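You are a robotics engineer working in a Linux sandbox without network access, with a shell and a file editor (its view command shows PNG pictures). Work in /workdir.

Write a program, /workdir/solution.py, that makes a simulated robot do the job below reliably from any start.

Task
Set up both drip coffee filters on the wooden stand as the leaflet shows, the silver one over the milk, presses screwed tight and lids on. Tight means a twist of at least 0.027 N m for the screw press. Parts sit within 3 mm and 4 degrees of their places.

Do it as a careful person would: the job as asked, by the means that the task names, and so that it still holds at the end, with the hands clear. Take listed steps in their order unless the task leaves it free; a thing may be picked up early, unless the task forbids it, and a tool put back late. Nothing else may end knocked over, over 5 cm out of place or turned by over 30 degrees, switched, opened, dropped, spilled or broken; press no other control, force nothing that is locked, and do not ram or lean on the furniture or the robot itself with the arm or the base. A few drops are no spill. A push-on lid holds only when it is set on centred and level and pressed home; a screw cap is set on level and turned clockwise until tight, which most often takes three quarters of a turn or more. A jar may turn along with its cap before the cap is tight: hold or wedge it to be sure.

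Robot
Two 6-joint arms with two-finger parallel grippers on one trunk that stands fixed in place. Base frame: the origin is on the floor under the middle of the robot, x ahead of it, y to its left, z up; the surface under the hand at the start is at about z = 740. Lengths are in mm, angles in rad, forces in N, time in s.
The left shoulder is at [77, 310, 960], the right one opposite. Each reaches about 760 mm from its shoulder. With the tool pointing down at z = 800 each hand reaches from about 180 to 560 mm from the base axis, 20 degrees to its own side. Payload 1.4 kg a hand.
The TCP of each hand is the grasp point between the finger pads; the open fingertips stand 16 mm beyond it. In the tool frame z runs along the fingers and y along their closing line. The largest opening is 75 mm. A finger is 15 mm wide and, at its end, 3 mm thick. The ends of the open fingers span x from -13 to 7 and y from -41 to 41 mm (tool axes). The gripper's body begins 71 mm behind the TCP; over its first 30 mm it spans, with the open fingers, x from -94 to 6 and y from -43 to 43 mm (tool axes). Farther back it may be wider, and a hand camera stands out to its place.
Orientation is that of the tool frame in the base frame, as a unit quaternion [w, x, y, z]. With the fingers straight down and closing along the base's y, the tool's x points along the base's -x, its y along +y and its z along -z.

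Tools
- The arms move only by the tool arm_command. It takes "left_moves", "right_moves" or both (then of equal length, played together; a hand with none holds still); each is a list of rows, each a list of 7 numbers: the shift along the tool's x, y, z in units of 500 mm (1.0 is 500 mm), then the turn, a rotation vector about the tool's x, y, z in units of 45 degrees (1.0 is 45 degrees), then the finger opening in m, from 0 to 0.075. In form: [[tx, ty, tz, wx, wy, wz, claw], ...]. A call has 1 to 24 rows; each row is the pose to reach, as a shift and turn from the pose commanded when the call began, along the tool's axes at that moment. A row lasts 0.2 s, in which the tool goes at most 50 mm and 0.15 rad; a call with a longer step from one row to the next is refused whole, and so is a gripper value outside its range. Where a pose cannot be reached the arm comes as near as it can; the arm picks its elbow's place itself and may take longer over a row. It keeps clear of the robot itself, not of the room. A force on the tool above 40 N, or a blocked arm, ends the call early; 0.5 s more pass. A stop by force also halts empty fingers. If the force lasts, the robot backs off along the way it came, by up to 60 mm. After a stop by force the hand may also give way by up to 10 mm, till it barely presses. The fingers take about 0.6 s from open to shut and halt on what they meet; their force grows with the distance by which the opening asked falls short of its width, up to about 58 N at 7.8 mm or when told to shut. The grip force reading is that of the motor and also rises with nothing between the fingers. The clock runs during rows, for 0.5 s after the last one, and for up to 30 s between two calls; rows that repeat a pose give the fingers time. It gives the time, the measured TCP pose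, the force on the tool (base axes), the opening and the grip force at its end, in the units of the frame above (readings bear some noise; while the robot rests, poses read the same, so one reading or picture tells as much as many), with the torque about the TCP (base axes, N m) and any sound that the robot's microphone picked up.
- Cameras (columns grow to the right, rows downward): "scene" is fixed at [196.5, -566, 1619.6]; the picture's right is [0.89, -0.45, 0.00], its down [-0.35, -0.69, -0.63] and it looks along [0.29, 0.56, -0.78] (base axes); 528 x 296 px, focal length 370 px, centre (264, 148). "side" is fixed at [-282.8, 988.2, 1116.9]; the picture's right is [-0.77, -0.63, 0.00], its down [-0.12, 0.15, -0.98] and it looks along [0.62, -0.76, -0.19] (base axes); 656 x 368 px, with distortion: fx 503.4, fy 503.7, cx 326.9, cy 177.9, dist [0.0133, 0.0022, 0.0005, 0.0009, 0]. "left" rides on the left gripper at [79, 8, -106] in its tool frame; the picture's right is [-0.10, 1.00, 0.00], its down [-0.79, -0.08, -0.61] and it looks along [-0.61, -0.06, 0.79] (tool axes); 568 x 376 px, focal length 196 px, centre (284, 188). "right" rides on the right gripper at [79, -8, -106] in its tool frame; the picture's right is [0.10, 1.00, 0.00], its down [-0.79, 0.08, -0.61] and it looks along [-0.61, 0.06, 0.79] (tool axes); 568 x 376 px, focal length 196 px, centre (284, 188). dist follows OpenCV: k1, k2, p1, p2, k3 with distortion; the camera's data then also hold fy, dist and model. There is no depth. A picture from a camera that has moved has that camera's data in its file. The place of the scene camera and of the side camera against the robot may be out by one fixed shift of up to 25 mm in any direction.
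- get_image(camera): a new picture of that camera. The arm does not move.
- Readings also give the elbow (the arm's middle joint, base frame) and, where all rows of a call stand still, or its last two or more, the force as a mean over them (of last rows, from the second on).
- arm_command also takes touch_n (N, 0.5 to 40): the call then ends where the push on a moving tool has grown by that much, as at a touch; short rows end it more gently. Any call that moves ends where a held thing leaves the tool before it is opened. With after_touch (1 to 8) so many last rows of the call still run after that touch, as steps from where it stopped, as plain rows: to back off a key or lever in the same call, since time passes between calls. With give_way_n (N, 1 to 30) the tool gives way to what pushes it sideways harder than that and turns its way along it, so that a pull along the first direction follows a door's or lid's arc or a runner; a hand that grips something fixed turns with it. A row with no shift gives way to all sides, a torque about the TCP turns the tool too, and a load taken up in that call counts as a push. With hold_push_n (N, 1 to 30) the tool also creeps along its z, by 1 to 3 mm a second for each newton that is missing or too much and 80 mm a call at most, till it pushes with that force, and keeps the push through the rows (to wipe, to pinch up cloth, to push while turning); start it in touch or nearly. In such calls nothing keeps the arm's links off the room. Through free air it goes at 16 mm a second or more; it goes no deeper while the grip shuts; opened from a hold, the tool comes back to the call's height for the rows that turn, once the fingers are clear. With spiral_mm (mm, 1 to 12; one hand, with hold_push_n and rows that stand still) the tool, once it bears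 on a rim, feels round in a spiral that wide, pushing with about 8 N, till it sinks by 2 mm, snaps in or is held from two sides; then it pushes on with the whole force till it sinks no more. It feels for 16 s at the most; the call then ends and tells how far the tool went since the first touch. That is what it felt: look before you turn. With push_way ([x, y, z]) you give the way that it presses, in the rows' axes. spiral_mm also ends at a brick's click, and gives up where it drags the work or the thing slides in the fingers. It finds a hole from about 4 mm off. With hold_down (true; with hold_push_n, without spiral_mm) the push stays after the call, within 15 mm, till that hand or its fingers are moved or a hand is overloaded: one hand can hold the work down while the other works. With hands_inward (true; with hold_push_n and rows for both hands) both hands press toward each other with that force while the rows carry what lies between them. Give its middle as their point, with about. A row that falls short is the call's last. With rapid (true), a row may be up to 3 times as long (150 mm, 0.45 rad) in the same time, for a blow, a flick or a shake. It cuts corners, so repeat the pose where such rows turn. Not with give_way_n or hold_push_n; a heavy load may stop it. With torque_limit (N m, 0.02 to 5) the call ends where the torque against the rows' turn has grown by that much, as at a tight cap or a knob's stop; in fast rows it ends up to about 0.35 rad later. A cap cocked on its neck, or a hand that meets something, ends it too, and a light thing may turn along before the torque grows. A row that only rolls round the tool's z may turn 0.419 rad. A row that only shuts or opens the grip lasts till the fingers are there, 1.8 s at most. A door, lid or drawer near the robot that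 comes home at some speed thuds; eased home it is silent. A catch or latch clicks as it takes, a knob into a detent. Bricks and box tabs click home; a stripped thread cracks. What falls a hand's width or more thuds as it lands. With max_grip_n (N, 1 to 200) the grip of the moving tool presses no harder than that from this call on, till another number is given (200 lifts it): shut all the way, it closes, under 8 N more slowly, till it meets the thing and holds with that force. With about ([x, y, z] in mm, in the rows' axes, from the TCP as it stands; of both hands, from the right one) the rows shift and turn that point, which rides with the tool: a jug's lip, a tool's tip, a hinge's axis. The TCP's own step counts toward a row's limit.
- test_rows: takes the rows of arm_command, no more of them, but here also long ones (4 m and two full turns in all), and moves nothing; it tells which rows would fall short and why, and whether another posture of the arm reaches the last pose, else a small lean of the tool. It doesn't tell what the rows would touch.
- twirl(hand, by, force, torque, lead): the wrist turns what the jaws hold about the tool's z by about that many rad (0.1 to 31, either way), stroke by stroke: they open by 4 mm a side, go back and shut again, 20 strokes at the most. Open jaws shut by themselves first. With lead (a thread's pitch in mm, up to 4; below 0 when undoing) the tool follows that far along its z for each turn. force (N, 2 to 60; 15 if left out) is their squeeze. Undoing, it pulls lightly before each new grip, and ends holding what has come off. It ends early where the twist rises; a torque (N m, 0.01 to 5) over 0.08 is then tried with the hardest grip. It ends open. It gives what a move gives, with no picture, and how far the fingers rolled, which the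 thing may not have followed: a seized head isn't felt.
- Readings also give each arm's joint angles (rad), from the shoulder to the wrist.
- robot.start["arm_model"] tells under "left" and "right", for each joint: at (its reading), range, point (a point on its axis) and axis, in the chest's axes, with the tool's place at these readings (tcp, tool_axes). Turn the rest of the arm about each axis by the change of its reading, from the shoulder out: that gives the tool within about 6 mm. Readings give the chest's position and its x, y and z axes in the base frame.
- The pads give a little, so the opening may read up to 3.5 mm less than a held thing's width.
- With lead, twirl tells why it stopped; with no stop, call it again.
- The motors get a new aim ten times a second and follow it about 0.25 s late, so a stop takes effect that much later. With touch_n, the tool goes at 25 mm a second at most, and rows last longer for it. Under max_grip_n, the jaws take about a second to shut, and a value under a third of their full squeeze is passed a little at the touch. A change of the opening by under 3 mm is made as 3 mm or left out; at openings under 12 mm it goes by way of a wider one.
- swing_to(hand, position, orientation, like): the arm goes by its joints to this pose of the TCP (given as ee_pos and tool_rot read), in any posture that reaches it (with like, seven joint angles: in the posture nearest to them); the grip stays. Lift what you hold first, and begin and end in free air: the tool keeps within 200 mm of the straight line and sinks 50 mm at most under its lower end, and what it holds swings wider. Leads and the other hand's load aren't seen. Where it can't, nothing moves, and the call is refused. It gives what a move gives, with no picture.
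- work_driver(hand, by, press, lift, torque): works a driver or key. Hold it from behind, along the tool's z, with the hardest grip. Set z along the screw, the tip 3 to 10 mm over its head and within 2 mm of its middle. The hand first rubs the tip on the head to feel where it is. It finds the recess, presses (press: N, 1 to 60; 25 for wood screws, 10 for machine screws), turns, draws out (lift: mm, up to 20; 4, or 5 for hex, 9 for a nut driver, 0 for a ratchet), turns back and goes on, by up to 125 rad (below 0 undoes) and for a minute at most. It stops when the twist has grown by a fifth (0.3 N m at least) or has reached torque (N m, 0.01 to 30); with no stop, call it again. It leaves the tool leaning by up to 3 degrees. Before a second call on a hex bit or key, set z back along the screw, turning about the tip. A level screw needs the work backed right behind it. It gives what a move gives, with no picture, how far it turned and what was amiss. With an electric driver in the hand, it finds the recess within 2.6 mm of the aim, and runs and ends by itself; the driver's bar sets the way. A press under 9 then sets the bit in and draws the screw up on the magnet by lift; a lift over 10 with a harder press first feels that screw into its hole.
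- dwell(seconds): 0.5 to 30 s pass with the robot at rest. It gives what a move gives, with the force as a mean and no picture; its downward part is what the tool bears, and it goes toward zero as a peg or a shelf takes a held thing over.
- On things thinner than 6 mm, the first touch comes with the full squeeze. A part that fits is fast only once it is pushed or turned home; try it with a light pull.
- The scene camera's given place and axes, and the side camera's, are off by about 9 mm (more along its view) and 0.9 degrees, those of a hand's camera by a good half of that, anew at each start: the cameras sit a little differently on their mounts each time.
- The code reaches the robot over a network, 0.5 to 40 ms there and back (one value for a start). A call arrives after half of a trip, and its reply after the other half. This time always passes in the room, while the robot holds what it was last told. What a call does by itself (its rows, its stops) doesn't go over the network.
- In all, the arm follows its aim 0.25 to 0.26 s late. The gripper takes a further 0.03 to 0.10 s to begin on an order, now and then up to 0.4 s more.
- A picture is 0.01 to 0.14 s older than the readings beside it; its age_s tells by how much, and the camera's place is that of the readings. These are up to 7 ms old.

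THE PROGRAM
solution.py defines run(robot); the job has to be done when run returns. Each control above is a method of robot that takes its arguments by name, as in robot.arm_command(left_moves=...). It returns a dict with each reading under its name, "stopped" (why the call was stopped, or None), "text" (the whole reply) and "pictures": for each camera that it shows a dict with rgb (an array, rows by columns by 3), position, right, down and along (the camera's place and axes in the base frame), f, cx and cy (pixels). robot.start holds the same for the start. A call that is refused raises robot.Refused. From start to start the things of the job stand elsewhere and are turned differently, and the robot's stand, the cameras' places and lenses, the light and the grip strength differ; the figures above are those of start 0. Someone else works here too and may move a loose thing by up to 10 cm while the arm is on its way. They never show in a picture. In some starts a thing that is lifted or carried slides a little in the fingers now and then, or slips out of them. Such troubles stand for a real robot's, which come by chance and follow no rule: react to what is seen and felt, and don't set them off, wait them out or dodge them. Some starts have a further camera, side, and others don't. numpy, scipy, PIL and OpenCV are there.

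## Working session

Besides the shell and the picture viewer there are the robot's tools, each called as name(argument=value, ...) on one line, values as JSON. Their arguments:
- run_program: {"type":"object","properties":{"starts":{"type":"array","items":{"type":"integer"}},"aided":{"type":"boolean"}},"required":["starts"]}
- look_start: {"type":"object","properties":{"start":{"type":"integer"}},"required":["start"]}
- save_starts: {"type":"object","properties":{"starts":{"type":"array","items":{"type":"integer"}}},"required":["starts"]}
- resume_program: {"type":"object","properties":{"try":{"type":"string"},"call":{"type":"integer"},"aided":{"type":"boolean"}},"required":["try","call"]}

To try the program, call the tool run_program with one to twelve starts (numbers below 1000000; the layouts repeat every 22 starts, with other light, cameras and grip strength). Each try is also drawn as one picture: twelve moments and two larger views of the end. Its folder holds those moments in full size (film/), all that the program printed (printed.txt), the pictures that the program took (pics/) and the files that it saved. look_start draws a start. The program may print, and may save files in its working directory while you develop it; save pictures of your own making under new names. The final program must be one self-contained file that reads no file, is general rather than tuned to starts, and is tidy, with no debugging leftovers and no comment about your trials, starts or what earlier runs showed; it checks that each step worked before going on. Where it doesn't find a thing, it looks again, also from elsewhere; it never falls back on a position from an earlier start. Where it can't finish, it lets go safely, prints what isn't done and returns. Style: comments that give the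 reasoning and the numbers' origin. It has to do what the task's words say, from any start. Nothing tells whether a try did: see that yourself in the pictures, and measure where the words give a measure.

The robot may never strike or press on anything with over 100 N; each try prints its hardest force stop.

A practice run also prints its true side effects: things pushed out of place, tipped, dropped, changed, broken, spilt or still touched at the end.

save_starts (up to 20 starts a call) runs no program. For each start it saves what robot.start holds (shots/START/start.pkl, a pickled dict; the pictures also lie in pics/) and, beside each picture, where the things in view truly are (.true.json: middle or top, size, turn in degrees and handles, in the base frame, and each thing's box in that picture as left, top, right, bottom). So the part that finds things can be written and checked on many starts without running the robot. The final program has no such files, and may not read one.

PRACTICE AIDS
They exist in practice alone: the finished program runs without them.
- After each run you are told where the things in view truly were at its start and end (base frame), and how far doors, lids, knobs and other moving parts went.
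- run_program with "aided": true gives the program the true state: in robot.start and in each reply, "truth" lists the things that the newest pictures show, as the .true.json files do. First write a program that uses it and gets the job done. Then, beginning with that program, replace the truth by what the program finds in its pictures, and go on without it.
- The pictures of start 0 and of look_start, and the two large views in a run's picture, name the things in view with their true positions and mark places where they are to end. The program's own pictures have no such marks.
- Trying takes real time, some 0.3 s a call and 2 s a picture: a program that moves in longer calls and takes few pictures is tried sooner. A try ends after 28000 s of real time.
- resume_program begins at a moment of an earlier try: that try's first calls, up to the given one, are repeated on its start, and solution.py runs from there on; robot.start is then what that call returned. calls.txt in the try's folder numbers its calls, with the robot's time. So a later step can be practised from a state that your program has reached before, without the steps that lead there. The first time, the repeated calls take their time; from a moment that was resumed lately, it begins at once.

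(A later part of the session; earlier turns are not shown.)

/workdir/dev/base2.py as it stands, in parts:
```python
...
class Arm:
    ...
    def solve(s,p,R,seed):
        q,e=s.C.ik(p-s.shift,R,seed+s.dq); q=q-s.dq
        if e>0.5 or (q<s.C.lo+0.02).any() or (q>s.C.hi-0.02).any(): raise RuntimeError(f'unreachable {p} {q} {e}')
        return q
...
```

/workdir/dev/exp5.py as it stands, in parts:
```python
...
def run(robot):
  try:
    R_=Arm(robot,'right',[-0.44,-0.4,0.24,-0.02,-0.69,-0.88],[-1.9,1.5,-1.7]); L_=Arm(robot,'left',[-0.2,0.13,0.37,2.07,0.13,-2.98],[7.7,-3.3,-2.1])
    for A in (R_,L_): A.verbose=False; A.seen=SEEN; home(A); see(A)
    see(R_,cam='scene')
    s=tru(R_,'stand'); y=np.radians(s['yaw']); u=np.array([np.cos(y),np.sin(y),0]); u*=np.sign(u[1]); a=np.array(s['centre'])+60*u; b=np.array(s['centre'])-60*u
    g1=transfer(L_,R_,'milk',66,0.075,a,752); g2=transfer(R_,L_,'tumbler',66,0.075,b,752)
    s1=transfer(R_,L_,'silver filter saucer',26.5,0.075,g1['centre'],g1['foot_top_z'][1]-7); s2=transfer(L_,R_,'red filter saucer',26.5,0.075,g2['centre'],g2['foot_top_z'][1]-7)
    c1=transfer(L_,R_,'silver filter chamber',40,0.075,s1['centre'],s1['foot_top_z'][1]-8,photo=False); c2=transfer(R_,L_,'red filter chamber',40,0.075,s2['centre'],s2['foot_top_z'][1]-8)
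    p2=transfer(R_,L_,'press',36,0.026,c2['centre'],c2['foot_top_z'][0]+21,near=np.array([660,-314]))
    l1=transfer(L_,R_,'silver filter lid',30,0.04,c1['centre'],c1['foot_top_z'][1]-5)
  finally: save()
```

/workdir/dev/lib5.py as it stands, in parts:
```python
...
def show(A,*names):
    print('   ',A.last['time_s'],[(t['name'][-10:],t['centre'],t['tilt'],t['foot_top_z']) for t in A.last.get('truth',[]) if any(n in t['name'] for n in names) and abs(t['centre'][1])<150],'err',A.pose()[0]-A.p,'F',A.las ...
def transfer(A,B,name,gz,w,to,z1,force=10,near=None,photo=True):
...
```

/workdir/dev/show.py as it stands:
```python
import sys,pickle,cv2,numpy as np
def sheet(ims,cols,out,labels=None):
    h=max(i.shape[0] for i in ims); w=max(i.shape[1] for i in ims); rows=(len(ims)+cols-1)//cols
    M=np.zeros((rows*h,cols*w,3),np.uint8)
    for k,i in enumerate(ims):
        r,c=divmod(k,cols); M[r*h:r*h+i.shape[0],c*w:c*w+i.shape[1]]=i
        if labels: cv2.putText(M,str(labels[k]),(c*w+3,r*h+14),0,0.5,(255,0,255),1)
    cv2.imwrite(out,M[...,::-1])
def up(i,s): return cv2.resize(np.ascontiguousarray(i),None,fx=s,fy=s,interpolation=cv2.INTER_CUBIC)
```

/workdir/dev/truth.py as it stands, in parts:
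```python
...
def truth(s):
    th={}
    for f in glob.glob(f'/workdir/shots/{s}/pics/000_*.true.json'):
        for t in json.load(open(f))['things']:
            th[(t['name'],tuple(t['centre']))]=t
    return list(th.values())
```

View /tmp/a.png

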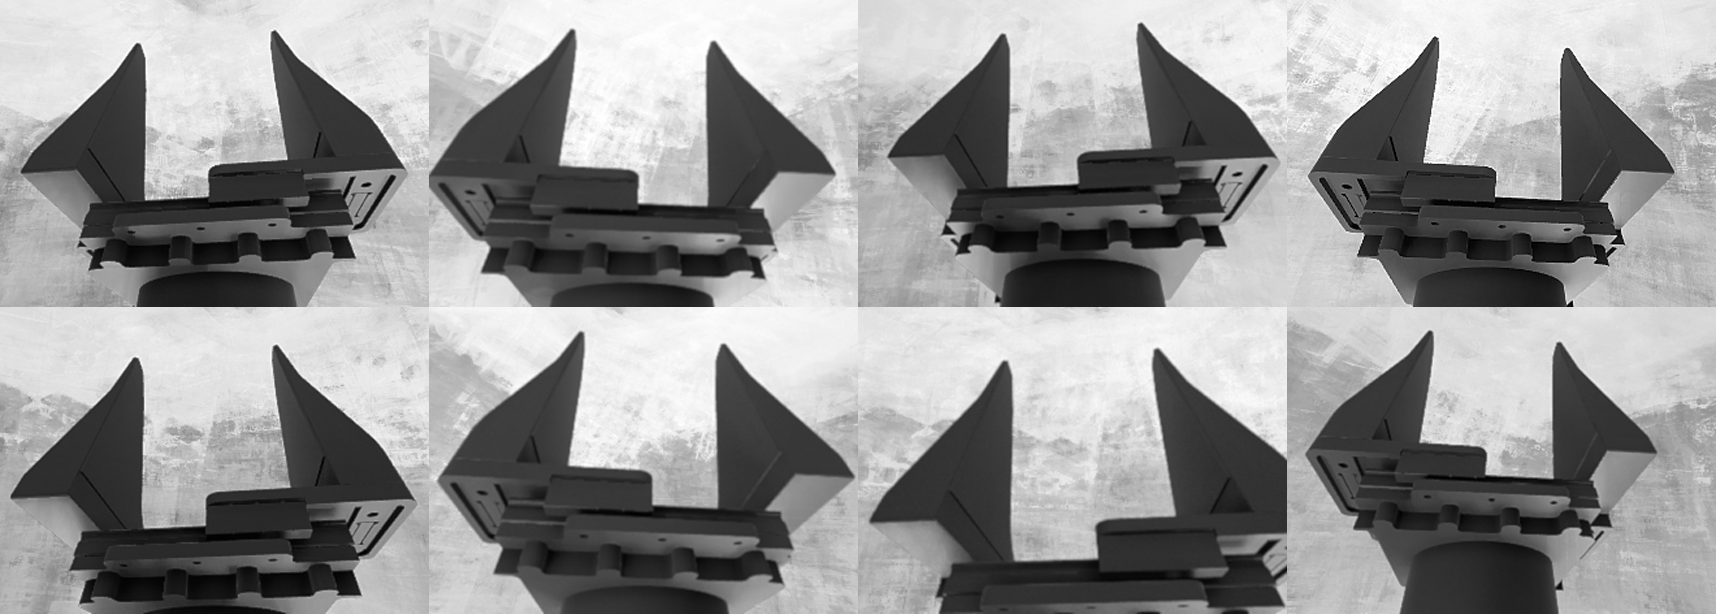

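```bash
cd /workdir; cat > dev/fing2.py <<'E'
import pickle,numpy as np,cv2
np.set_printoptions(precision=1,suppress=True,linewidth=190)
F=pickle.load(open('/workdir/dev/fing.pkl','rb')); Z=np.array([15,13,10,5,0,-5,-10,-20,-30,-40,-50,-58])
res={k:[] for k in ('o-','o+','i-','i+','tip')}
for d in F:
    g=d['g'].astype(np.float32); th=(np.median(g[130:160,200:380])+55)/2
    G=cv2.resize(g,None,fx=8,fy=8,interpolation=cv2.INTER_LINEAR); m=(G<th).astype(np.uint8); m[:140*8]=0;m[:,:110*8]=0; m[:,460*8:]=0
    n,lab=cv2.connectedComponents(m); m=lab==lab[360*8,284*8]
    ray=lambda u,v:np.c_[(u-284)/d['f'],(v-188)/d['f'],np.ones(len(u))]@d['mR'].T
    tips=[]
    for sg,sl in ((-1,slice(0,284*8)),(1,slice(284*8,None))):
        M=m[:,sl]; rows=np.where(M.any(1))[0]; v=rows[0]+np.arange(2,95*8,4); off=0 if sg<0 else 284*8
        lo=[];hi=[]
        for r in v:
            i=np.where(M[r])[0]; runs=np.split(i,np.where(np.diff(i)>1)[0]+1); k=max(runs,key=len); lo.append(k[0]); hi.append(k[-1]+1)
        lo=(np.array(lo)+off)/8; hi=(np.array(hi)+off)/8; v=(v+.5)/8
        outer,inner=(lo,hi) if sg<0 else (hi,lo)
        r=ray(outer,v); X=d['mc']+r*((6.5-d['mc'][0])/r[:,0])[:,None]; res['o-' if sg<0 else 'o+'].append(np.interp(-Z,-X[:,2],abs(X[:,1])-37.5))
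        r=ray(np.array([(lo[0]+hi[0])/2]),np.array([rows[0]/8])); tips.append((d['mc']+r*((6.5-d['mc'][0])/r[:,0])[:,None])[0])
        r=ray(inner,v); X=d['mc']+r*((sg*37.5-d['mc'][1])/r[:,1])[:,None]; res['i-' if sg<0 else 'i+'].append(X[[6,12,20,30,45,60,80,100,120]][:,[0,2]].T)
    res['tip'].append(np.ravel(tips))
print(Z)
for k in ('o-','o+','tip'): print(k); print(np.array(res[k])); print('mean',np.mean(res[k],0))
for k in ('i-','i+'): print(k); print(np.median(res[k],0)); print(np.std(res[k],0))
E
python dev/fing2.py
```

```text
[ 15  13  10   5   0  -5 -10 -20 -30 -40 -50 -58]
o-
[[ 2.2  2.2  2.9  3.9  4.9  5.7  6.7  9.9 14.2 18.7 23.  25.4]
 [ 1.8  1.9  2.6  3.4  4.4  5.3  6.2  9.8 14.1 18.6 22.4 22.9]
 [ 0.5  0.5  0.5  1.6  2.4  3.2  4.1  6.7 10.9 15.3 19.2 22.6]
 [ 4.4  4.8  5.2  6.1  7.   8.   8.9 12.2 16.7 20.8 24.7 25.5]
 [ 3.   3.   3.4  4.3  5.2  6.1  7.  10.3 14.7 18.7 22.8 25.4]
 [ 2.6  2.7  3.4  4.3  5.2  6.1  7.  10.8 14.9 19.8 23.4 24.1]
 [ 1.   1.   1.   2.1  3.   3.9  4.8  7.5 12.4 16.4 20.7 22.2]
 [ 1.4  1.8  2.3  3.2  4.2  5.1  6.1 10.2 14.6 18.9 22.3 22.4]]
mean [ 2.1  2.2  2.7  3.6  4.5  5.4  6.4  9.7 14.1 18.4 22.3 23.8]
o+
[[ 2.1  2.2  2.9  3.8  4.6  5.6  6.5 10.  14.3 18.5 22.6 23.3]
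 [ 2.   2.   2.8  3.6  4.6  5.4  6.3  9.8 13.8 18.4 22.5 24.2]
 [ 3.   3.   3.   4.   5.   6.   6.8  9.5 13.9 18.1 22.3 24.1]
 [ 0.7  1.3  2.1  2.8  3.7  4.6  5.6  9.2 13.6 17.9 22.1 24.1]
 [ 2.1  2.1  2.8  3.8  4.8  5.6  6.4  9.8 14.  18.4 22.4 23.3]
 [ 2.4  2.7  3.2  4.2  5.   6.   6.7 10.3 14.5 18.8 23.3 25.3]
 [ 1.   1.   1.   1.9  2.8  3.7  4.7  7.2 11.4 15.6 19.9 21.4]
 [ 5.   5.3  5.9  6.8  7.6  8.6  9.7 13.6 17.9 22.2 26.8 27.9]]
mean [ 2.3  2.5  3.   3.8  4.8  5.7  6.6  9.9 14.2 18.5 22.7 24.2]
tip
[[  6.5 -38.9  12.8   6.5  39.3  13.8]
 [  6.5 -38.7  13.7   6.5  38.7  13.1]
 [  6.5 -37.2  10.    6.5  40.   10. ]
 [  6.5 -41.4  14.8   6.5  37.2  14.5]
 [  6.5 -39.4  12.5   6.5  39.1  13.7]
 [  6.5 -39.3  13.9   6.5  39.1  13.8]
 [  6.5 -37.7   9.1   6.5  38.1   8.8]
 [  6.5 -37.8  17.1   6.5  41.   16.6]]
mean [  6.5 -38.8  13.    6.5  39.1  13. ]
i-
[[  3.5   0.8  -2.9  -6.3 -10.1 -13.9 -18.6 -22.8 -26.6]
 [ 12.4  12.2  12.   10.5   6.    2.   -3.2  -9.4 -15.3]]
[[2.8 2.7 2.9 2.9 3.  3.3 3.2 3.8 4. ]
 [4.4 4.3 4.3 4.2 4.  3.9 3.4 3.5 3. ]]
i+
[[  3.5   0.9  -2.8  -5.6  -9.9 -13.8 -17.8 -22.1 -25.2]
 [ 13.   13.1  13.   11.3   7.    3.1  -2.9  -8.6 -14.7]]
[[2.1 2.2 2.2 2.3 2.3 2.5 2.6 2.7 2.7]
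 [3.5 3.6 3.4 3.1 3.  3.1 3.  3.  2.8]]
```

```bash
mkdir -p /workdir/src; cd /workdir
cat > src/a_geometry.py <<'E'
import cv2
import numpy as np

UP = np.array([0.0, 0.0, 1.0])
TABLE = 740.0
BOARD = 748.0


def rot(vector):
    return cv2.Rodrigues(np.asarray(vector, float))[0]


def rotvec(matrix):
    skew = np.array([matrix[2, 1] - matrix[1, 2], matrix[0, 2] - matrix[2, 0], matrix[1, 0] - matrix[0, 1]]) / 2
    sine = norm(skew)
    return skew if sine < 1e-9 else skew * np.arctan2(sine, (np.trace(matrix) - 1) / 2) / sine


def norm(vector):
    return np.linalg.norm(vector, axis=-1)


def unit(vector):
    return vector / (norm(vector)[..., None] + 1e-12)


def nearest_rotation(matrix):
    u, _, v = np.linalg.svd(matrix)
    return u @ v


def leaning(axis):
    """The shortest turn that takes the vertical to this axis."""
    return rot(unit(np.cross(UP, axis)) * np.arccos(np.clip(axis[2], -1, 1)))


def facing(yaw, tilt):
    """The tool pointing down, tipped forward by tilt and headed along yaw (degrees), its jaws level."""
    return rot(UP * np.radians(yaw)) @ rot([0, -np.radians(tilt), 0]) @ np.diag([-1.0, 1.0, -1.0])


JOINTS = [0, 1, 3, 4, 5, 6]


class Chain:
    def __init__(self, start, hand):
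        model, chest = start["arm_model"][hand], np.array(start["chest position"])
        self.zero = np.array(model["at"])[JOINTS]
        self.low, self.high = np.array(model["range"])[JOINTS].T
        self.points = np.array(model["point"])[JOINTS] + chest
        self.axes = unit(np.array(model["axis"])[JOINTS])
        self.tcp = np.array(model["tcp"]) + chest
        self.tool = nearest_rotation(np.array(model["tool_axes"]).T)
        # Restate the chain with the first joint at 0 and the three wrist axes square to each other.
        square = self.zero.copy()
        square[0], square[4] = 0, np.pi / 2
        self.tcp, self.tool, self.points, self.axes = self.forward(square)
        self.zero = square
        self.wrist = self.points[5] + self.axes[5] * ((self.points[4] - self.points[5]) @ self.axes[5])
        self.wrist_axes = np.array([self.axes[3], self.axes[4], np.cross(self.axes[3], self.axes[4])]).T

    def forward(self, q):
        turn, shift, points, axes = np.eye(3), np.zeros(3), [], []
        for point, axis, angle in zip(self.points, self.axes, q - self.zero):
            points.append(turn @ point + shift)
            axes.append(turn @ axis)
            turn = turn @ rot(axis * angle)
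            shift = points[-1] - turn @ point
        return turn @ self.tcp + shift, turn @ self.tool, np.array(points), np.array(axes)

    def inverse(self, position, tool):
        turn = tool @ self.tool.T
        wrist = position + turn @ (self.wrist - self.tcp) - self.points[0]
        yaw = np.arctan2(wrist[1], wrist[0])
        back = rot(-UP * yaw)
        m = self.wrist_axes.T @ back @ turn @ self.wrist_axes
        pitch, swing, roll = np.arctan2(-m[1, 2], m[2, 2]), np.arcsin(m[0, 2]), np.arctan2(m[0, 1], m[0, 0])
        # Shoulder and elbow make a triangle in the arm's plane, written here as complex numbers z + ix.
        flat = lambda v: complex(v[2], v[0])
        upper, fore = flat(self.points[2] - self.points[1]), flat(self.points[3] - self.points[2])
        goal = flat(back @ wrist + self.points[0] - self.points[1])
        goal -= flat(self.wrist - self.points[3]) * np.exp(1j * pitch)
        cosine = (abs(goal) ** 2 - abs(upper) ** 2 - abs(fore) ** 2) / (2 * abs(upper) * abs(fore))
        if abs(cosine) > 1:
            return None
        elbow = np.arccos(cosine) - np.angle(fore / upper)
        shoulder = np.angle(goal / (upper + fore * np.exp(1j * elbow)))
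        return self.zero + [yaw, shoulder, elbow, pitch - shoulder - elbow, swing, roll]
E
python - <<'E'
import sys,pickle,time; sys.path.insert(0,'/workdir/src')
from a_geometry import *
np.set_printoptions(precision=4,suppress=True,linewidth=170)
for s in (0,7):
  st=pickle.load(open(f'/workdir/shots/{s}/start.pkl','rb'))
  for h in ('left','right'):
    C=Chain(st,h); rng=np.random.default_rng(0); E=[]
    t=time.time()
    for i in range(300):
        q=np.array([0,0.5,1.3,0.5,1.57,0])+rng.uniform(-1,1,6)*[1,.5,.7,.8,1,1.8]; p,R=C.forward(q)[:2]; q2=C.inverse(p,R); p2,R2=C.forward(q2)[:2]; E.append([abs(q2-q).max(),norm(p2-p),norm(rotvec(R2@R.T))])
    print(np.max(E,0),(time.time()-t)/300)
print(C.points,C.axes,C.zero,C.low,C.high)
for el in (0.5,0.7,0.9,1.1,1.3):
    o=[]
    for z in (775,830,900):
      for t in (10,20,30,40,50,60):
        r=300
        while (q:=C.inverse(np.array([60.+r,-300,z]),facing(0,t))) is not None and q[2]>el: r+=2
        o.append(r)
    print(el,o)
E
```

```text
[   1.9849 1160.1439    1.9851] 0.00021418412526448568
[0.0004 0.0462 0.0002] 0.00021517038345336914
[   1.9852 1160.0343    1.9853] 0.00021682580312093098
[0.0002 0.0525 0.    ] 0.00021851460138956705
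[[  59.8    -300.1     919.1   ]
 [  79.8602 -300.0819  960.    ]
 [ 101.2005 -300.0976 1223.1   ]
 [ 352.6033 -300.0685 1202.8   ]
 [ 392.5038 -300.0735 1128.9   ]
 [ 353.1251 -300.0757 1093.4983]] [[ 0.      0.      1.    ]
 [-0.0001  1.      0.    ]
 [-0.0001  1.      0.    ]
 [-0.0001  1.      0.    ]
 [-1.     -0.0001 -0.0044]
 [ 0.0044 -0.     -1.    ]] [ 0.      0.0812  1.8106  1.2453  1.5708 -0.6452] [-2.5831 -1.5359  0.0349 -1.5359  0.0349 -2.0595] [3.0194 2.0595 3.0543 1.5359 3.1067 2.0595]
0.5 [528, 570, 612, 652, 688, 718, 518, 562, 604, 646, 686, 718, 496, 540, 586, 630, 672, 710]
0.7 [518, 562, 604, 644, 680, 708, 508, 552, 596, 638, 676, 708, 486, 530, 576, 620, 662, 700]
0.9 [504, 546, 590, 630, 666, 694, 494, 538, 580, 624, 662, 694, 472, 516, 560, 606, 648, 686]
1.1 [484, 528, 570, 610, 646, 676, 474, 518, 562, 604, 642, 676, 450, 494, 540, 586, 628, 666]
1.3 [460, 504, 546, 586, 622, 652, 450, 494, 538, 580, 618, 652, 424, 468, 514, 560, 604, 642]
```

```bash
cd /workdir; python - <<'E'
import sys,pickle,time; sys.path.insert(0,'/workdir/src')
from a_geometry import *
np.set_printoptions(precision=4,suppress=True,linewidth=170)
st=pickle.load(open(f'/workdir/shots/7/start.pkl','rb'))
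C=Chain(st,'left'); print(C.points,C.axes,C.zero,C.low,C.high,C.tool,C.tcp)
E
```

```text
[[  59.8     299.9     919.1   ]
 [  79.8085  299.8611  960.    ]
 [ 103.0416  299.858  1223.    ]
 [ 354.4008  299.876  1202.1   ]
 [ 394.243   299.8956 1128.2   ]
 [ 354.8675  299.9584 1092.7977]] [[ 0.      0.     -1.    ]
 [ 0.      1.      0.    ]
 [ 0.      1.      0.    ]
 [ 0.      1.      0.    ]
 [ 1.     -0.      0.0038]
 [-0.0037 -0.      1.    ]] [ 0.      0.0883  1.8057  1.2439  1.5708 -0.5053] [-2.5831 -1.5359  0.0349 -1.5359  0.0349 -2.0595] [3.0194 2.0595 3.0543 1.5359 3.1067 2.0595] [[-0.8751  0.484   0.0037]
 [ 0.484   0.8751  0.    ]
 [-0.0032  0.0019 -1.    ]] [316.8352 321.2298 961.5835]
```

```bash
cd /workdir; sed -i 's/return self.zero + \[yaw, shoulder/return self.zero + [yaw * self.axes[0, 2], shoulder/' src/a_geometry.py
cat > src/b_things.py <<'E'


class Shape:
    """A round part: rims (radius, height, side seen), walls (radius, from, to) and discs (radius, height)."""

    def __init__(self, rims, walls, discs):
        self.rims, self.walls, self.discs = rims, walls, discs
        self.height = max(wall[2] for wall in walls)
        self.radius = max(wall[0] for wall in walls)


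ALL, NEAR, FAR = 0, 1, -1
GLASS = Shape(rims=[(28, 82, ALL), (25, 82, ALL), (28, 0, NEAR)], walls=[(28, 0, 82)], discs=[])
SAUCER = Shape(rims=[(40, 8, FAR), (40, 6, NEAR), (29.5, 17, FAR), (27.5, 17, NEAR), (29.5, 8, NEAR)],
               walls=[(23.5, 0, 6), (40, 6, 8), (29.5, 8, 17)], discs=[(40, 7)])
CHAMBER = Shape(rims=[(26, 52, FAR), (24, 52, ALL), (26, 0, NEAR)], walls=[(26, 0, 52)], discs=[(26, 0)])
PRESS = Shape(rims=[(22, 2, FAR), (22, 0, NEAR), (7, 33, FAR)],
              walls=[(22, 0, 2), (4, 2, 21), (7, 21, 33)], discs=[(22, 1), (7, 32)])
LID = Shape(rims=[(29, 6, FAR), (29, 5, NEAR), (7, 25, FAR), (7, 13, NEAR)],
            walls=[(22.5, 0, 5), (29, 5, 6), (7, 13, 25)], discs=[(29, 5.5), (18, 9.5), (7, 24)])

STAND_HALF = np.array([115.0, 60.0])
STAND_TOP = 761.0
RECESS_FLOOR = 751.0
RECESS_RADIUS = 29.5
RECESS_AT = 60.0


class Unknown:
    """Numbers that the pictures refine: how far they now lie from their prior, and how far they may."""

    def __init__(self, spread):
        self.spread = np.array(spread, float)
        self.value = np.zeros(len(self.spread))


class Thing:
    def __init__(self, position, turn):
        self.put(position, turn, np.zeros(6))

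    def put(self, position, turn, spread, axes=np.eye(3)):
        self.prior, self.axes, self.error = (np.array(position, float), turn), axes, Unknown(spread)

    def loosen(self, spread):
        self.put(self.position, self.turn, spread)

    @property
    def position(self):
        return self.prior[0] + self.axes @ self.error.value[:3]

    @property
    def turn(self):
        return rot(self.axes @ self.error.value[3:]) @ self.prior[1]

    def twists(self):
        return np.vstack([slides(self.axes.T), turns(self.position, self.axes.T)])


def slides(directions):
    return np.hstack([directions, np.zeros_like(directions)])


def turns(points, directions):
    return np.hstack([np.cross(points, directions), directions])


def line(start, end, count):
    share = (np.arange(count) + 0.5)[:, None] / count
    return np.hstack([start + share * np.subtract(end, start), np.tile(unit(np.subtract(end, start)), (count, 1))])


def arc(radius, height, start, end, count):
    angle = start + (end - start) * (np.arange(count) + 0.5) / count
    c, s, zero = np.cos(angle), np.sin(angle), np.zeros(count)
    return np.array([radius * c, radius * s, zero + height, -s, c, zero]).T


def outline(shape, distance, step):
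    """Points and tangents of the edges seen from this distance along x, one every step mm."""
    pieces = []
    for radius, height, side in shape.rims:
        graze = np.arccos(radius / max(distance, radius))
        start, end = {ALL: (0, 2 * np.pi), NEAR: (-graze, graze), FAR: (graze, 2 * np.pi - graze)}[side]
        pieces.append(arc(radius, height, start, end, int(np.ceil(radius * (end - start) / step))))
    for radius, low, high in shape.walls:
        if high - low > 7:
            x = radius ** 2 / max(distance, radius)
            for y in np.sqrt(radius ** 2 - x ** 2) * np.array([1, -1]):
                pieces.append(line([x, y, low], [x, y, high], int(np.ceil((high - low) / step))))
    return np.vstack(pieces)


def toward(eye, position, axis):
    """Axes with z along the part's axis and x toward the eye, and the eye's distance from that axis."""
    across = np.cross(axis, eye - position)
    y = unit(across)
    return np.stack([np.cross(y, axis), y, axis + 0 * y], -1), norm(across)


class Part(Thing):
    def __init__(self, name, shape, position=np.zeros(3), axis=UP):
        super().__init__(position, leaning(axis))
        self.name, self.shape = name, shape

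    @property
    def axis(self):
        return self.turn[:, 2]

    @property
    def lean(self):
        return np.degrees(np.arccos(min(self.axis[2], 1)))

    def edges(self, eye, step):
        frame, distance = toward(eye, self.position, self.axis)
        local = outline(self.shape, distance, step)
        return self.position + local[:, :3] @ frame.T, local[:, 3:] @ frame.T

    def hides(self, eye, points):
        hidden = np.zeros(len(points), bool)
        if self.shape is GLASS:
            return hidden
        start, way = (points - self.position) @ self.turn, unit(eye - points) @ self.turn
        for radius, height in self.shape.discs:
            far = (height - start[:, 2]) / (way[:, 2] + 1e-9)
            hidden |= (far > 1) & (norm(start[:, :2] + far[:, None] * way[:, :2]) < radius - 0.5)
        a, b = (way[:, :2] ** 2).sum(1), (start[:, :2] * way[:, :2]).sum(1)
        for radius, low, high in self.shape.walls:
            square = b ** 2 - a * ((start[:, :2] ** 2).sum(1) - (radius - 0.3) ** 2)
            for sign in (1, -1):
                far = (sign * np.sqrt(abs(square)) - b) / a
                height = start[:, 2] + far * way[:, 2]
                hidden |= (square > 0) & (far > 1) & (height > low) & (height < high) & (far < norm(eye - points))
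        return hidden


class Stand(Thing):
    name = "stand"

    def recess(self, side):
        return self.position + self.turn @ [side * RECESS_AT, 0, RECESS_FLOOR - TABLE]

    def edges(self, eye, step):
        eye, top = (eye - self.position) @ self.turn, STAND_TOP - TABLE
        corners = STAND_HALF * [[1, 1], [-1, 1], [-1, -1], [1, -1]]
        pieces = [arc(RECESS_RADIUS, top, 0, 2 * np.pi, int(185 / step)) + [x, 0, 0, 0, 0, 0]
                  for x in (RECESS_AT, -RECESS_AT)]
        for a, b in zip(corners, np.roll(corners, -1, 0)):
            seen = (eye[:2] - a) @ unit(a + b) > 0
            for height in (top, 0) if seen else (top,):
                pieces.append(line([*a, height], [*b, height], int(norm(b - a) / step / 2)))
        local = np.vstack(pieces)
        return self.position + local[:, :3] @ self.turn.T, local[:, 3:] @ self.turn.T

    def hides(self, eye, points):
        local = (points - self.position) @ self.turn
        return (abs(local[:, :2]) < STAND_HALF - 1).all(1) & (local[:, 2] < STAND_TOP - TABLE - 0.5)


# One finger in the tool frame, y counted from its inner face.
FINGER_BACK = np.array([[6.5, 2.2, 13.5], [6.5, 7.1, -12.5], [6.5, 24.0, -52.0]])
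FINGER_FACE = np.array([[-6.0, 0, 11.5], [-14.0, 0, 3.0], [-26.0, 0, -14.5]])
FINGER_HULL = np.array([[7, 0, 16], [7, 3, 16], [-8, 0, 16], [-8, 3, 16], [7, 8, -13], [7, 0, -62], [7, 27, -62],
                        [-62, 0, -62], [-62, 27, -62]], float)
PALM_HULL = np.array([[x, y, z] for x in (7, -94) for y in (-62, 62) for z in (-58, -130)], float)


def on_finger(points, side, opening):
    return (points + [0, opening / 2, 0]) * [1, side, 1]


def finger_edges(opening):
    pieces = []
    for side in (1, -1):
        for corners in (FINGER_BACK, FINGER_FACE):
            corners = on_finger(corners, side, opening)
            pieces += [line(a, b, int(norm(b - a) / 3)) for a, b in zip(corners, corners[1:])]
    return np.vstack(pieces)
E
cat > src/c_vision.py <<'E'


class Hand:
    """How one arm and its camera truly lie against their readings."""

    def __init__(self, start, name):
        self.name, self.chain = name, Chain(start, name)
        self.side = 1 if name == "left" else -1
        position, tool = self.chain.forward(np.array(start["arm_model"][name]["at"])[JOINTS])[:2]
        eye, look = camera_of(start["pictures"][name])
        self.mount = (eye - position) @ tool, tool.T @ look
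        self.error = Unknown([0.006] * 3 + [0.05] * 3 + [15] * 3 + [6] * 3 + [0.006] * 3)

    def forward(self, q):
        position, tool, points, axes = self.chain.forward(q + self.error.value[:6])
        return position + self.error.value[6:9], tool, points + self.error.value[6:9], axes

    def inverse(self, position, tool):
        q = self.chain.inverse(position - self.error.value[6:9], tool)
        return None if q is None else q - self.error.value[:6]

    def camera(self, position, tool):
        value = self.error.value
        return position + tool @ (self.mount[0] + value[9:12]), tool @ rot(value[12:]) @ self.mount[1]


def camera_of(picture):
    axes = np.array([picture["right"], picture["down"], picture["along"]], float)
    return np.array(picture["position"], float), nearest_rotation(axes.T)


def sample(image, pixels):
    flat = (pixels.reshape(-1, 2) - 0.5).astype(np.float32)
    # remap takes at most 32767 rows or columns.
    padded = np.vstack([flat, np.zeros((256 - len(flat) % 256, 2), np.float32)]).reshape(-1, 256, 2)
    values = cv2.remap(image, padded, None, cv2.INTER_LINEAR, borderMode=cv2.BORDER_REPLICATE)
    return values.reshape(padded.shape[0] * 256, -1)[:len(flat)].reshape(pixels.shape[:-1] + (values[0, 0].size,))


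class View:
    def __init__(self, hand, picture, opening):
        self.hand, self.opening = hand, opening
        self.focal, self.centre = picture["f"], np.array([picture["cx"], picture["cy"]])
        self.image = cv2.GaussianBlur(picture["rgb"].astype(np.float32), (0, 0), 0.6)
        eye, look = camera_of(picture)
        tool = look @ hand.mount[1].T
        self.q = hand.chain.inverse(eye - tool @ hand.mount[0], tool)
        self.error = Unknown([0.003, 0.002, 0.002, 0.003, 0.003, 0.003])
        self.update()
        self.mask_hand()

    def update(self):
        self.position, self.tool, points, axes = self.hand.forward(self.q + self.error.value)
        self.eye, self.look = self.hand.camera(self.position, self.tool)
        self.joint_twists = turns(points, axes)
        self.hand_twists = np.vstack([self.joint_twists, slides(np.eye(3)), slides(self.tool.T),
                                      turns(self.eye, self.tool.T)])

    def mask_hand(self):
        self.free = np.ones(self.image.shape[:2], np.uint8)
        for hull in (PALM_HULL, on_finger(FINGER_HULL, 1, self.opening), on_finger(FINGER_HULL, -1, self.opening)):
            pixels = self.project(self.position + hull @ self.tool.T)[0]
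            cv2.fillConvexPoly(self.free, cv2.convexHull(pixels.astype(np.int32)), 0)
        self.free = cv2.erode(self.free, np.ones((7, 7), np.uint8), borderValue=0)

    def project(self, points):
        local = (points - self.eye) @ self.look
        depth = np.maximum(local[..., 2], 1)
        return local[..., :2] / depth[..., None] * self.focal + self.centre, depth

    def ground(self, pixels, height):
        rays = np.hstack([(pixels - self.centre) / self.focal, np.ones((len(pixels), 1))]) @ self.look.T
        return self.eye + rays * ((height - self.eye[2]) / np.minimum(rays[:, 2], -1e-6))[:, None]

    def shows(self, pixels):
        index = np.clip(pixels, 0, np.array(self.free.shape[::-1]) - 1).astype(int)
        return self.free[index[..., 1], index[..., 0]] > 0

    def normals(self, points, tangents):
        pixels, depth = self.project(points)
        along = unit(self.project(points + 0.1 * tangents)[0] - pixels)
        return pixels, along[..., ::-1] * [1, -1], depth

    def find_edges(self, pixels, normals, reach):
        steps = np.arange(-reach - 1, reach + 1.1, 0.5)
        lines = pixels[:, None] + normals[:, None] * steps[:, None]
        profile = sum(sample(self.image, lines + normals[:, None, ::-1] * [k, -k]) for k in (-1, 0, 1)) / 3
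        slope = norm(profile[:, 2:] - profile[:, :-2])
        before, here, after, steps = slope[:, :-2], slope[:, 1:-1], slope[:, 2:], steps[2:-2]
        merit = ((here > before) & (here >= after)) * np.sqrt(here) * np.exp(-(steps / reach) ** 2)
        best = np.arange(len(pixels)), merit.argmax(1)
        bend = np.minimum(before[best] - 2 * here[best] + after[best], -1e-6)
        offset = steps[best[1]] + 0.25 * (before[best] - after[best]) / bend
        strength = np.where(merit[best] > 0, here[best], 0)
        return pixels + normals * np.where(strength > 0, offset, 0)[:, None], strength ** 2 / (strength ** 2 + 8 ** 2)

    def misfit(self, points, targets, normals):
        pixels, depth = self.project(points)
        inward = -((pixels - self.centre) * normals).sum(1, keepdims=True)
        pull = np.hstack([normals * self.focal, inward]) @ self.look.T / depth[:, None]
        return ((pixels - targets) * normals).sum(1), np.hstack([pull, np.cross(points, pull)])


def match(view, thing, others, reach):
    """The thing's edges that the view can show, in the thing's own axes, and where the picture has them."""
    points, tangents = thing.edges(view.eye, 3.5 * norm(view.eye - thing.position) / view.focal)
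    pixels, normals, _ = view.normals(points, tangents)
    keep = view.shows(pixels)
    for other in others:
        if keep.any():
            keep &= ~other.hides(view.eye, points)
    targets, weights = view.find_edges(pixels[keep], normals[keep], reach)
    return (points[keep] - thing.position) @ thing.turn, targets, normals[keep], weights


def fit(views, things, reaches, others=(), hands=(), move_views=True):
    unknowns = [owner.error for owner in [*things, *hands, *(views if move_views else ())]]
    ends = np.cumsum([len(unknown.value) for unknown in unknowns])
    where = {unknown: np.arange(end - len(unknown.value), end) for unknown, end in zip(unknowns, ends)}
    stiffness = 1 / np.maximum(np.concatenate([unknown.spread for unknown in unknowns]), 1e-5) ** 2
    for reach in reaches:
        matches = [(view, thing, *match(view, thing, [*things, *others], reach)) for view in views for thing in things]
        scale = 0.2 + reach / 6
        for _ in range(3):
            normal = np.diag(stiffness)
            gradient = stiffness * np.concatenate([unknown.value for unknown in unknowns])
            agreement = {thing: np.zeros(2) for thing in things}
            for view, thing, local, targets, normals, weights in matches:
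                miss, wrench = view.misfit(thing.position + local @ thing.turn.T, targets, normals)
                agreement[thing] += (weights * np.exp(-miss ** 2 / 2)).sum(), len(miss)
                weights = weights / (1 + (miss / scale) ** 2) / (2 * scale) ** 2
                moves = [(thing.error, thing.twists()), (view.error, -view.joint_twists),
                         (view.hand.error, -view.hand_twists)]
                index = np.concatenate([where[unknown] for unknown, _ in moves if unknown in where])
                jacobian = wrench @ np.vstack([twists for unknown, twists in moves if unknown in where]).T
                normal[np.ix_(index, index)] += (jacobian.T * weights) @ jacobian
                gradient[index] += jacobian.T @ (weights * miss)
            step = np.linalg.solve(normal, -gradient)
            for unknown in unknowns:
                unknown.value += step[where[unknown]]
            for view in views:
                view.update()
    for thing in things:
        thing.points_seen = agreement[thing][1]
        thing.agreement = agreement[thing][0] / max(thing.points_seen, 1)


def fit_camera_mount(views):
    hand = views[0].hand
    combined = View.__new__(View)
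    combined.__dict__.update(views[0].__dict__)
    combined.image = np.sort(np.array([view.image.max(2) for view in views]), 0)[-2]
    edges = finger_edges(combined.opening)
    shift = hand.error.value[9:12]

    def seen():
        combined.update()
        points = combined.position + edges[:, :3] @ combined.tool.T
        return points, *combined.normals(points, edges[:, 3:] @ combined.tool.T)[:2]

    def contrast(candidate):
        shift[:] = candidate
        _, pixels, normals = seen()
        return abs(sample(combined.image, pixels + 2 * normals) - sample(combined.image, pixels - 2 * normals)).sum()

    steps = np.arange(-18, 19, 3.0)
    shift[:] = max(([x, y, z] for x in steps for y in steps for z in steps), key=contrast)
    for reach in (5, 3, 2, 2):
        points, pixels, normals = seen()
        targets, weights = combined.find_edges(pixels, normals, reach)
        miss, wrench = combined.misfit(points, targets, normals)
        weights = np.sqrt(weights / (1 + (miss / (reach / 4)) ** 2))
        shift += np.linalg.lstsq(wrench[:, :3] @ combined.tool * weights[:, None], miss * weights, rcond=None)[0]
    for view in views:
        view.update()
        view.mask_hand()
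    return np.median(abs(miss))
E
cat > dev/vt.py <<'E'
import sys,pickle,time,glob; sys.path.insert(0,'/workdir/dev')
exec(''.join(open(f).read() for f in sorted(glob.glob('/workdir/src/[a-y]_*.py'))))
from show import *; from truth import truth
np.set_printoptions(precision=1,suppress=True,linewidth=190)
def start(s): return pickle.load(open(f'/workdir/shots/{s}/start.pkl','rb'))
SH={'glass of':GLASS,'tumbler':GLASS,'saucer':SAUCER,'chamber':CHAMBER,'screw press':PRESS,'filter lid':LID}
def true_things(T):
    out=[]
    for t in T:
        if 'stand' in t['name']: out.insert(0,Stand([*t['centre'][:2],TABLE],rot(UP*np.radians(t['yaw']))))
        for k,sh in SH.items():
            if k in t['name'] and t['tilt']<2: out.append(Part(t['name'],sh,[*t['centre'][:2],t['foot_top_z'][0]]))
    return out
def overlay(v,things,s=2,col=(0,255,0),others=None,mask=False):
    im=up(v.image.clip(0,255).astype(np.uint8),s)
    if mask: im[up(v.free,s)==0,2]=160
    for t in things:
        P,T=t.edges(v.eye,3.5*norm(v.eye-t.position)/v.focal); px,n,_=v.normals(P,T); k=v.shows(px)
        for o in (others or things): k&=~o.hides(v.eye,P)
        for u in px[k]: cv2.circle(im,tuple(((u*s-.5)*16).astype(int).tolist()),9,col,-1,cv2.LINE_AA,4)
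    return im
def crop(im,v,X,r,s=2,size=400):
    u=(v.project(np.array(X,float))[0]*s).astype(int); r=int(r*s); im=np.pad(im,((r,r),(r,r),(0,0))); u=u.clip(0,np.array(im.shape[1::-1])-2*r)
    return cv2.resize(im[u[1]:u[1]+2*r,u[0]:u[0]+2*r],(size,size),interpolation=cv2.INTER_AREA if 2*r>size else cv2.INTER_LINEAR)
E
cat > dev/t1.py <<'E'
exec(open('/workdir/dev/vt.py').read())
F={(d['s'],d['h']):d for d in pickle.load(open('/workdir/dev/fing.pkl','rb'))}; ims=[]; keep={}
for s in (0,5,9,13):
    st=start(s); L=pickle.load(open(f'/workdir/runs/005_start{s}/log.pkl','rb')); things=true_things(truth(s)); V=[]; H=[]
    for t in things: t.loosen([.4,.4,.1,0,0,0.005 if t.name=='stand' else 0])
    for h in ('left','right'):
        hand=Hand(st,h); x=F[s,h]['x']; hand.error.value[:6]=np.radians(x[:6]); hand.error.value[6:9]=x[12:]; H.append(hand)
        vs=[View(hand,e['reply']['pictures'][h],75) for e in L if e['cam']==h]; t=time.time()
        m=fit_camera_mount(vs[::4]); print(s,h,'fingers',hand.mount[0]+hand.error.value[9:12],'%.2f'%m,'old',F[s,h]['mc'],'%.1f'%(time.time()-t))
        for v in vs: v.update(); v.mask_hand()
        V+=vs
    t=time.time(); fit(V,things,(8,5,3,2,2),hands=H)
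    for hand in H:
        e=hand.error.value; print('    BA mount',hand.mount[0]+e[9:12],np.degrees(e[12:]).round(2),'dq',np.degrees(e[:6]),e[6:9],'view sd',np.std([v.error.value for v in V if v.hand is hand],0)*1e3,'%.1f'%(time.time()-t))
    print([(t.name[-12:],round(float(t.agreement),2),t.error.value[:2].round(1).tolist()) for t in things])
    ims+=[overlay(V[11],things,1.5,mask=True),overlay(V[36],things,1.5)]
    keep[s]=dict(H=[h.error.value for h in H],V=[v.error.value for v in V],T=[(t.position,t.turn) for t in things])
pickle.dump(keep,open('/workdir/dev/ba.pkl','wb'))
sheet(ims[:6],2,'/tmp/a.png')
E
python dev/t1.py
```

```text
0 left fingers [  82.6   11.4 -108.9] 0.25 old [  82.8   10.6 -109.7] 0.5
0 right fingers [  79.6   -8.7 -105.3] 0.14 old [  78.8   -9.  -105.2] 0.5
    BA mount [  82.7   10.8 -113.4] [-0.4 -0.1  0. ] dq [-0.4  0.2  0.1  2.4 -0.3 -3. ] [ 9.3 -3.2 -4.8] view sd [1.8 1.6 1.2 1.3 3.2 2. ] 5.8
    BA mount [  78.4   -9.8 -109.1] [-0.2  0.1  0. ] dq [-0.4  0.2  0.1 -0.  -0.9 -0.8] [-1.3  0.4 -0.8] view sd [1.6 1.4 1.  1.1 1.9 1.1] 5.8
[('stand', 0.82, [-0.5, 0.0]), ('ndensed milk', 0.7, [-0.1, 0.7]), ('ilter saucer', 0.7, [0.3, -0.4]), ('lter chamber', 0.81, [0.1, 1.1]), ('r filter lid', 0.78, [-0.3, 1.9]), ('ffee tumbler', 0.64, [0.2, -0.7]), ('ilter saucer', 0.73, [0.0, 0.7]), ('lter chamber', 0.8, [0.5, -1.4]), ('d filter lid', 0.85, [-0.3, -1.3]), ('screw press', 0.8, [0.1, 0.4]), ('screw press', 0.81, [0.0, -0.9])]
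5 left fingers [  78.5    7.9 -111.1] 0.27 old [  77.7   10.1 -113.3] 0.5
5 right fingers [  88.1   -9.2 -112.1] 0.18 old [  88.5  -10.5 -111.6] 0.5
    BA mount [  78.4    7.9 -114.9] [ 0.2 -0.1 -0. ] dq [ 0.2  0.2 -0.2 -3.5  0.6  1.8] [-14.4   1.6   0.6] view sd [1.7 0.7 0.4 0.7 2.  1.2] 5.5
    BA mount [  87.5   -8.9 -112.5] [ 0.3  0.4 -0.1] dq [-0.2  0.1 -0.2 -5.5  0.7 -3.3] [-25.    6.3   2.5] view sd [1.5 0.9 0.6 0.8 2.  1.2] 5.5
[('stand', 0.82, [-0.6, 0.2]), ('ndensed milk', 0.66, [-0.7, -0.1]), ('ilter saucer', 0.72, [0.3, -0.6]), ('lter chamber', 0.76, [0.1, 1.3]), ('r filter lid', 0.78, [0.9, 1.6]), ('ffee tumbler', 0.74, [0.5, -0.3]), ('ilter saucer', 0.71, [-0.4, 0.5]), ('lter chamber', 0.82, [0.3, -0.6]), ('d filter lid', 0.86, [0.1, -1.7]), ('screw press', 0.75, [-0.4, 0.5]), ('screw press', 0.83, [-0.1, -0.9])]
9 left fingers [  83.9   12.4 -103.5] 0.19 old [  83.8   11.7 -104.4] 0.5
9 right fingers [  76.5  -12.8 -105.6] 0.09 old [  76.8  -12.9 -106.5] 0.5
    BA mount [  82.9   12.7 -106. ] [-0.1  0.1 -0.1] dq [-0.4  0.3 -0.1 -2.4 -1.4  2.9] [-12.5   3.9  -0.2] view sd [1.7 1.2 0.9 0.8 1.2 0.8] 5.6
    BA mount [  77.6  -12.9 -110.9] [ 0.3 -0.1  0.1] dq [ 0.4  0.3 -0.   2.3  3.   1.8] [ 9.4  4.9 -4.2] view sd [1.5 1.  0.7 0.6 1.8 0.9] 5.6
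[('stand', 0.79, [-0.1, -0.2]), ('ndensed milk', 0.65, [-0.7, 0.6]), ('ilter saucer', 0.71, [-0.6, -0.3]), ('lter chamber', 0.81, [0.7, 1.1]), ('r filter lid', 0.84, [0.5, 1.2]), ('ffee tumbler', 0.72, [0.3, -1.0]), ('ilter saucer', 0.72, [0.1, 1.1]), ('lter chamber', 0.83, [0.5, -1.3]), ('d filter lid', 0.85, [-0.1, -1.1]), ('screw press', 0.86, [-0.2, 1.0]), ('screw press', 0.82, [-0.4, -1.0])]
13 left fingers [ 79.8   3.  -93.3] 0.07 old [ 77.5   3.1 -95.5] 0.5
13 right fingers [  84.3   -4.9 -119.5] 0.11 old [  85.1   -3.8 -117.7] 0.5
    BA mount [ 78.8   3.5 -99.2] [0.1 0.3 0. ] dq [-0.3  0.2 -0.1  0.5  0.   1.2] [ 0.7 -0.8 -4.6] view sd [1.7 1.  0.8 0.8 2.  1.4] 5.9
    BA mount [  85.8   -6.1 -122.1] [-0.3 -0.  -0. ] dq [-0.1  0.3  0.   3.1  0.2 -1.4] [12.7  1.2 -1.9] view sd [1.5 0.9 0.6 1.  2.1 1.2] 5.9
[('stand', 0.78, [0.2, 0.2]), ('ndensed milk', 0.64, [-0.2, 0.4]), ('ilter saucer', 0.7, [-0.1, -0.6]), ('lter chamber', 0.75, [0.1, 1.2]), ('r filter lid', 0.82, [-0.1, 2.0]), ('ffee tumbler', 0.62, [0.0, -0.7]), ('ilter saucer', 0.71, [-0.5, 0.8]), ('lter chamber', 0.79, [0.6, -1.5]), ('d filter lid', 0.82, [-0.2, -1.5]), ('screw press', 0.83, [0.3, 1.0]), ('screw press', 0.8, [-0.0, -1.3])]
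```

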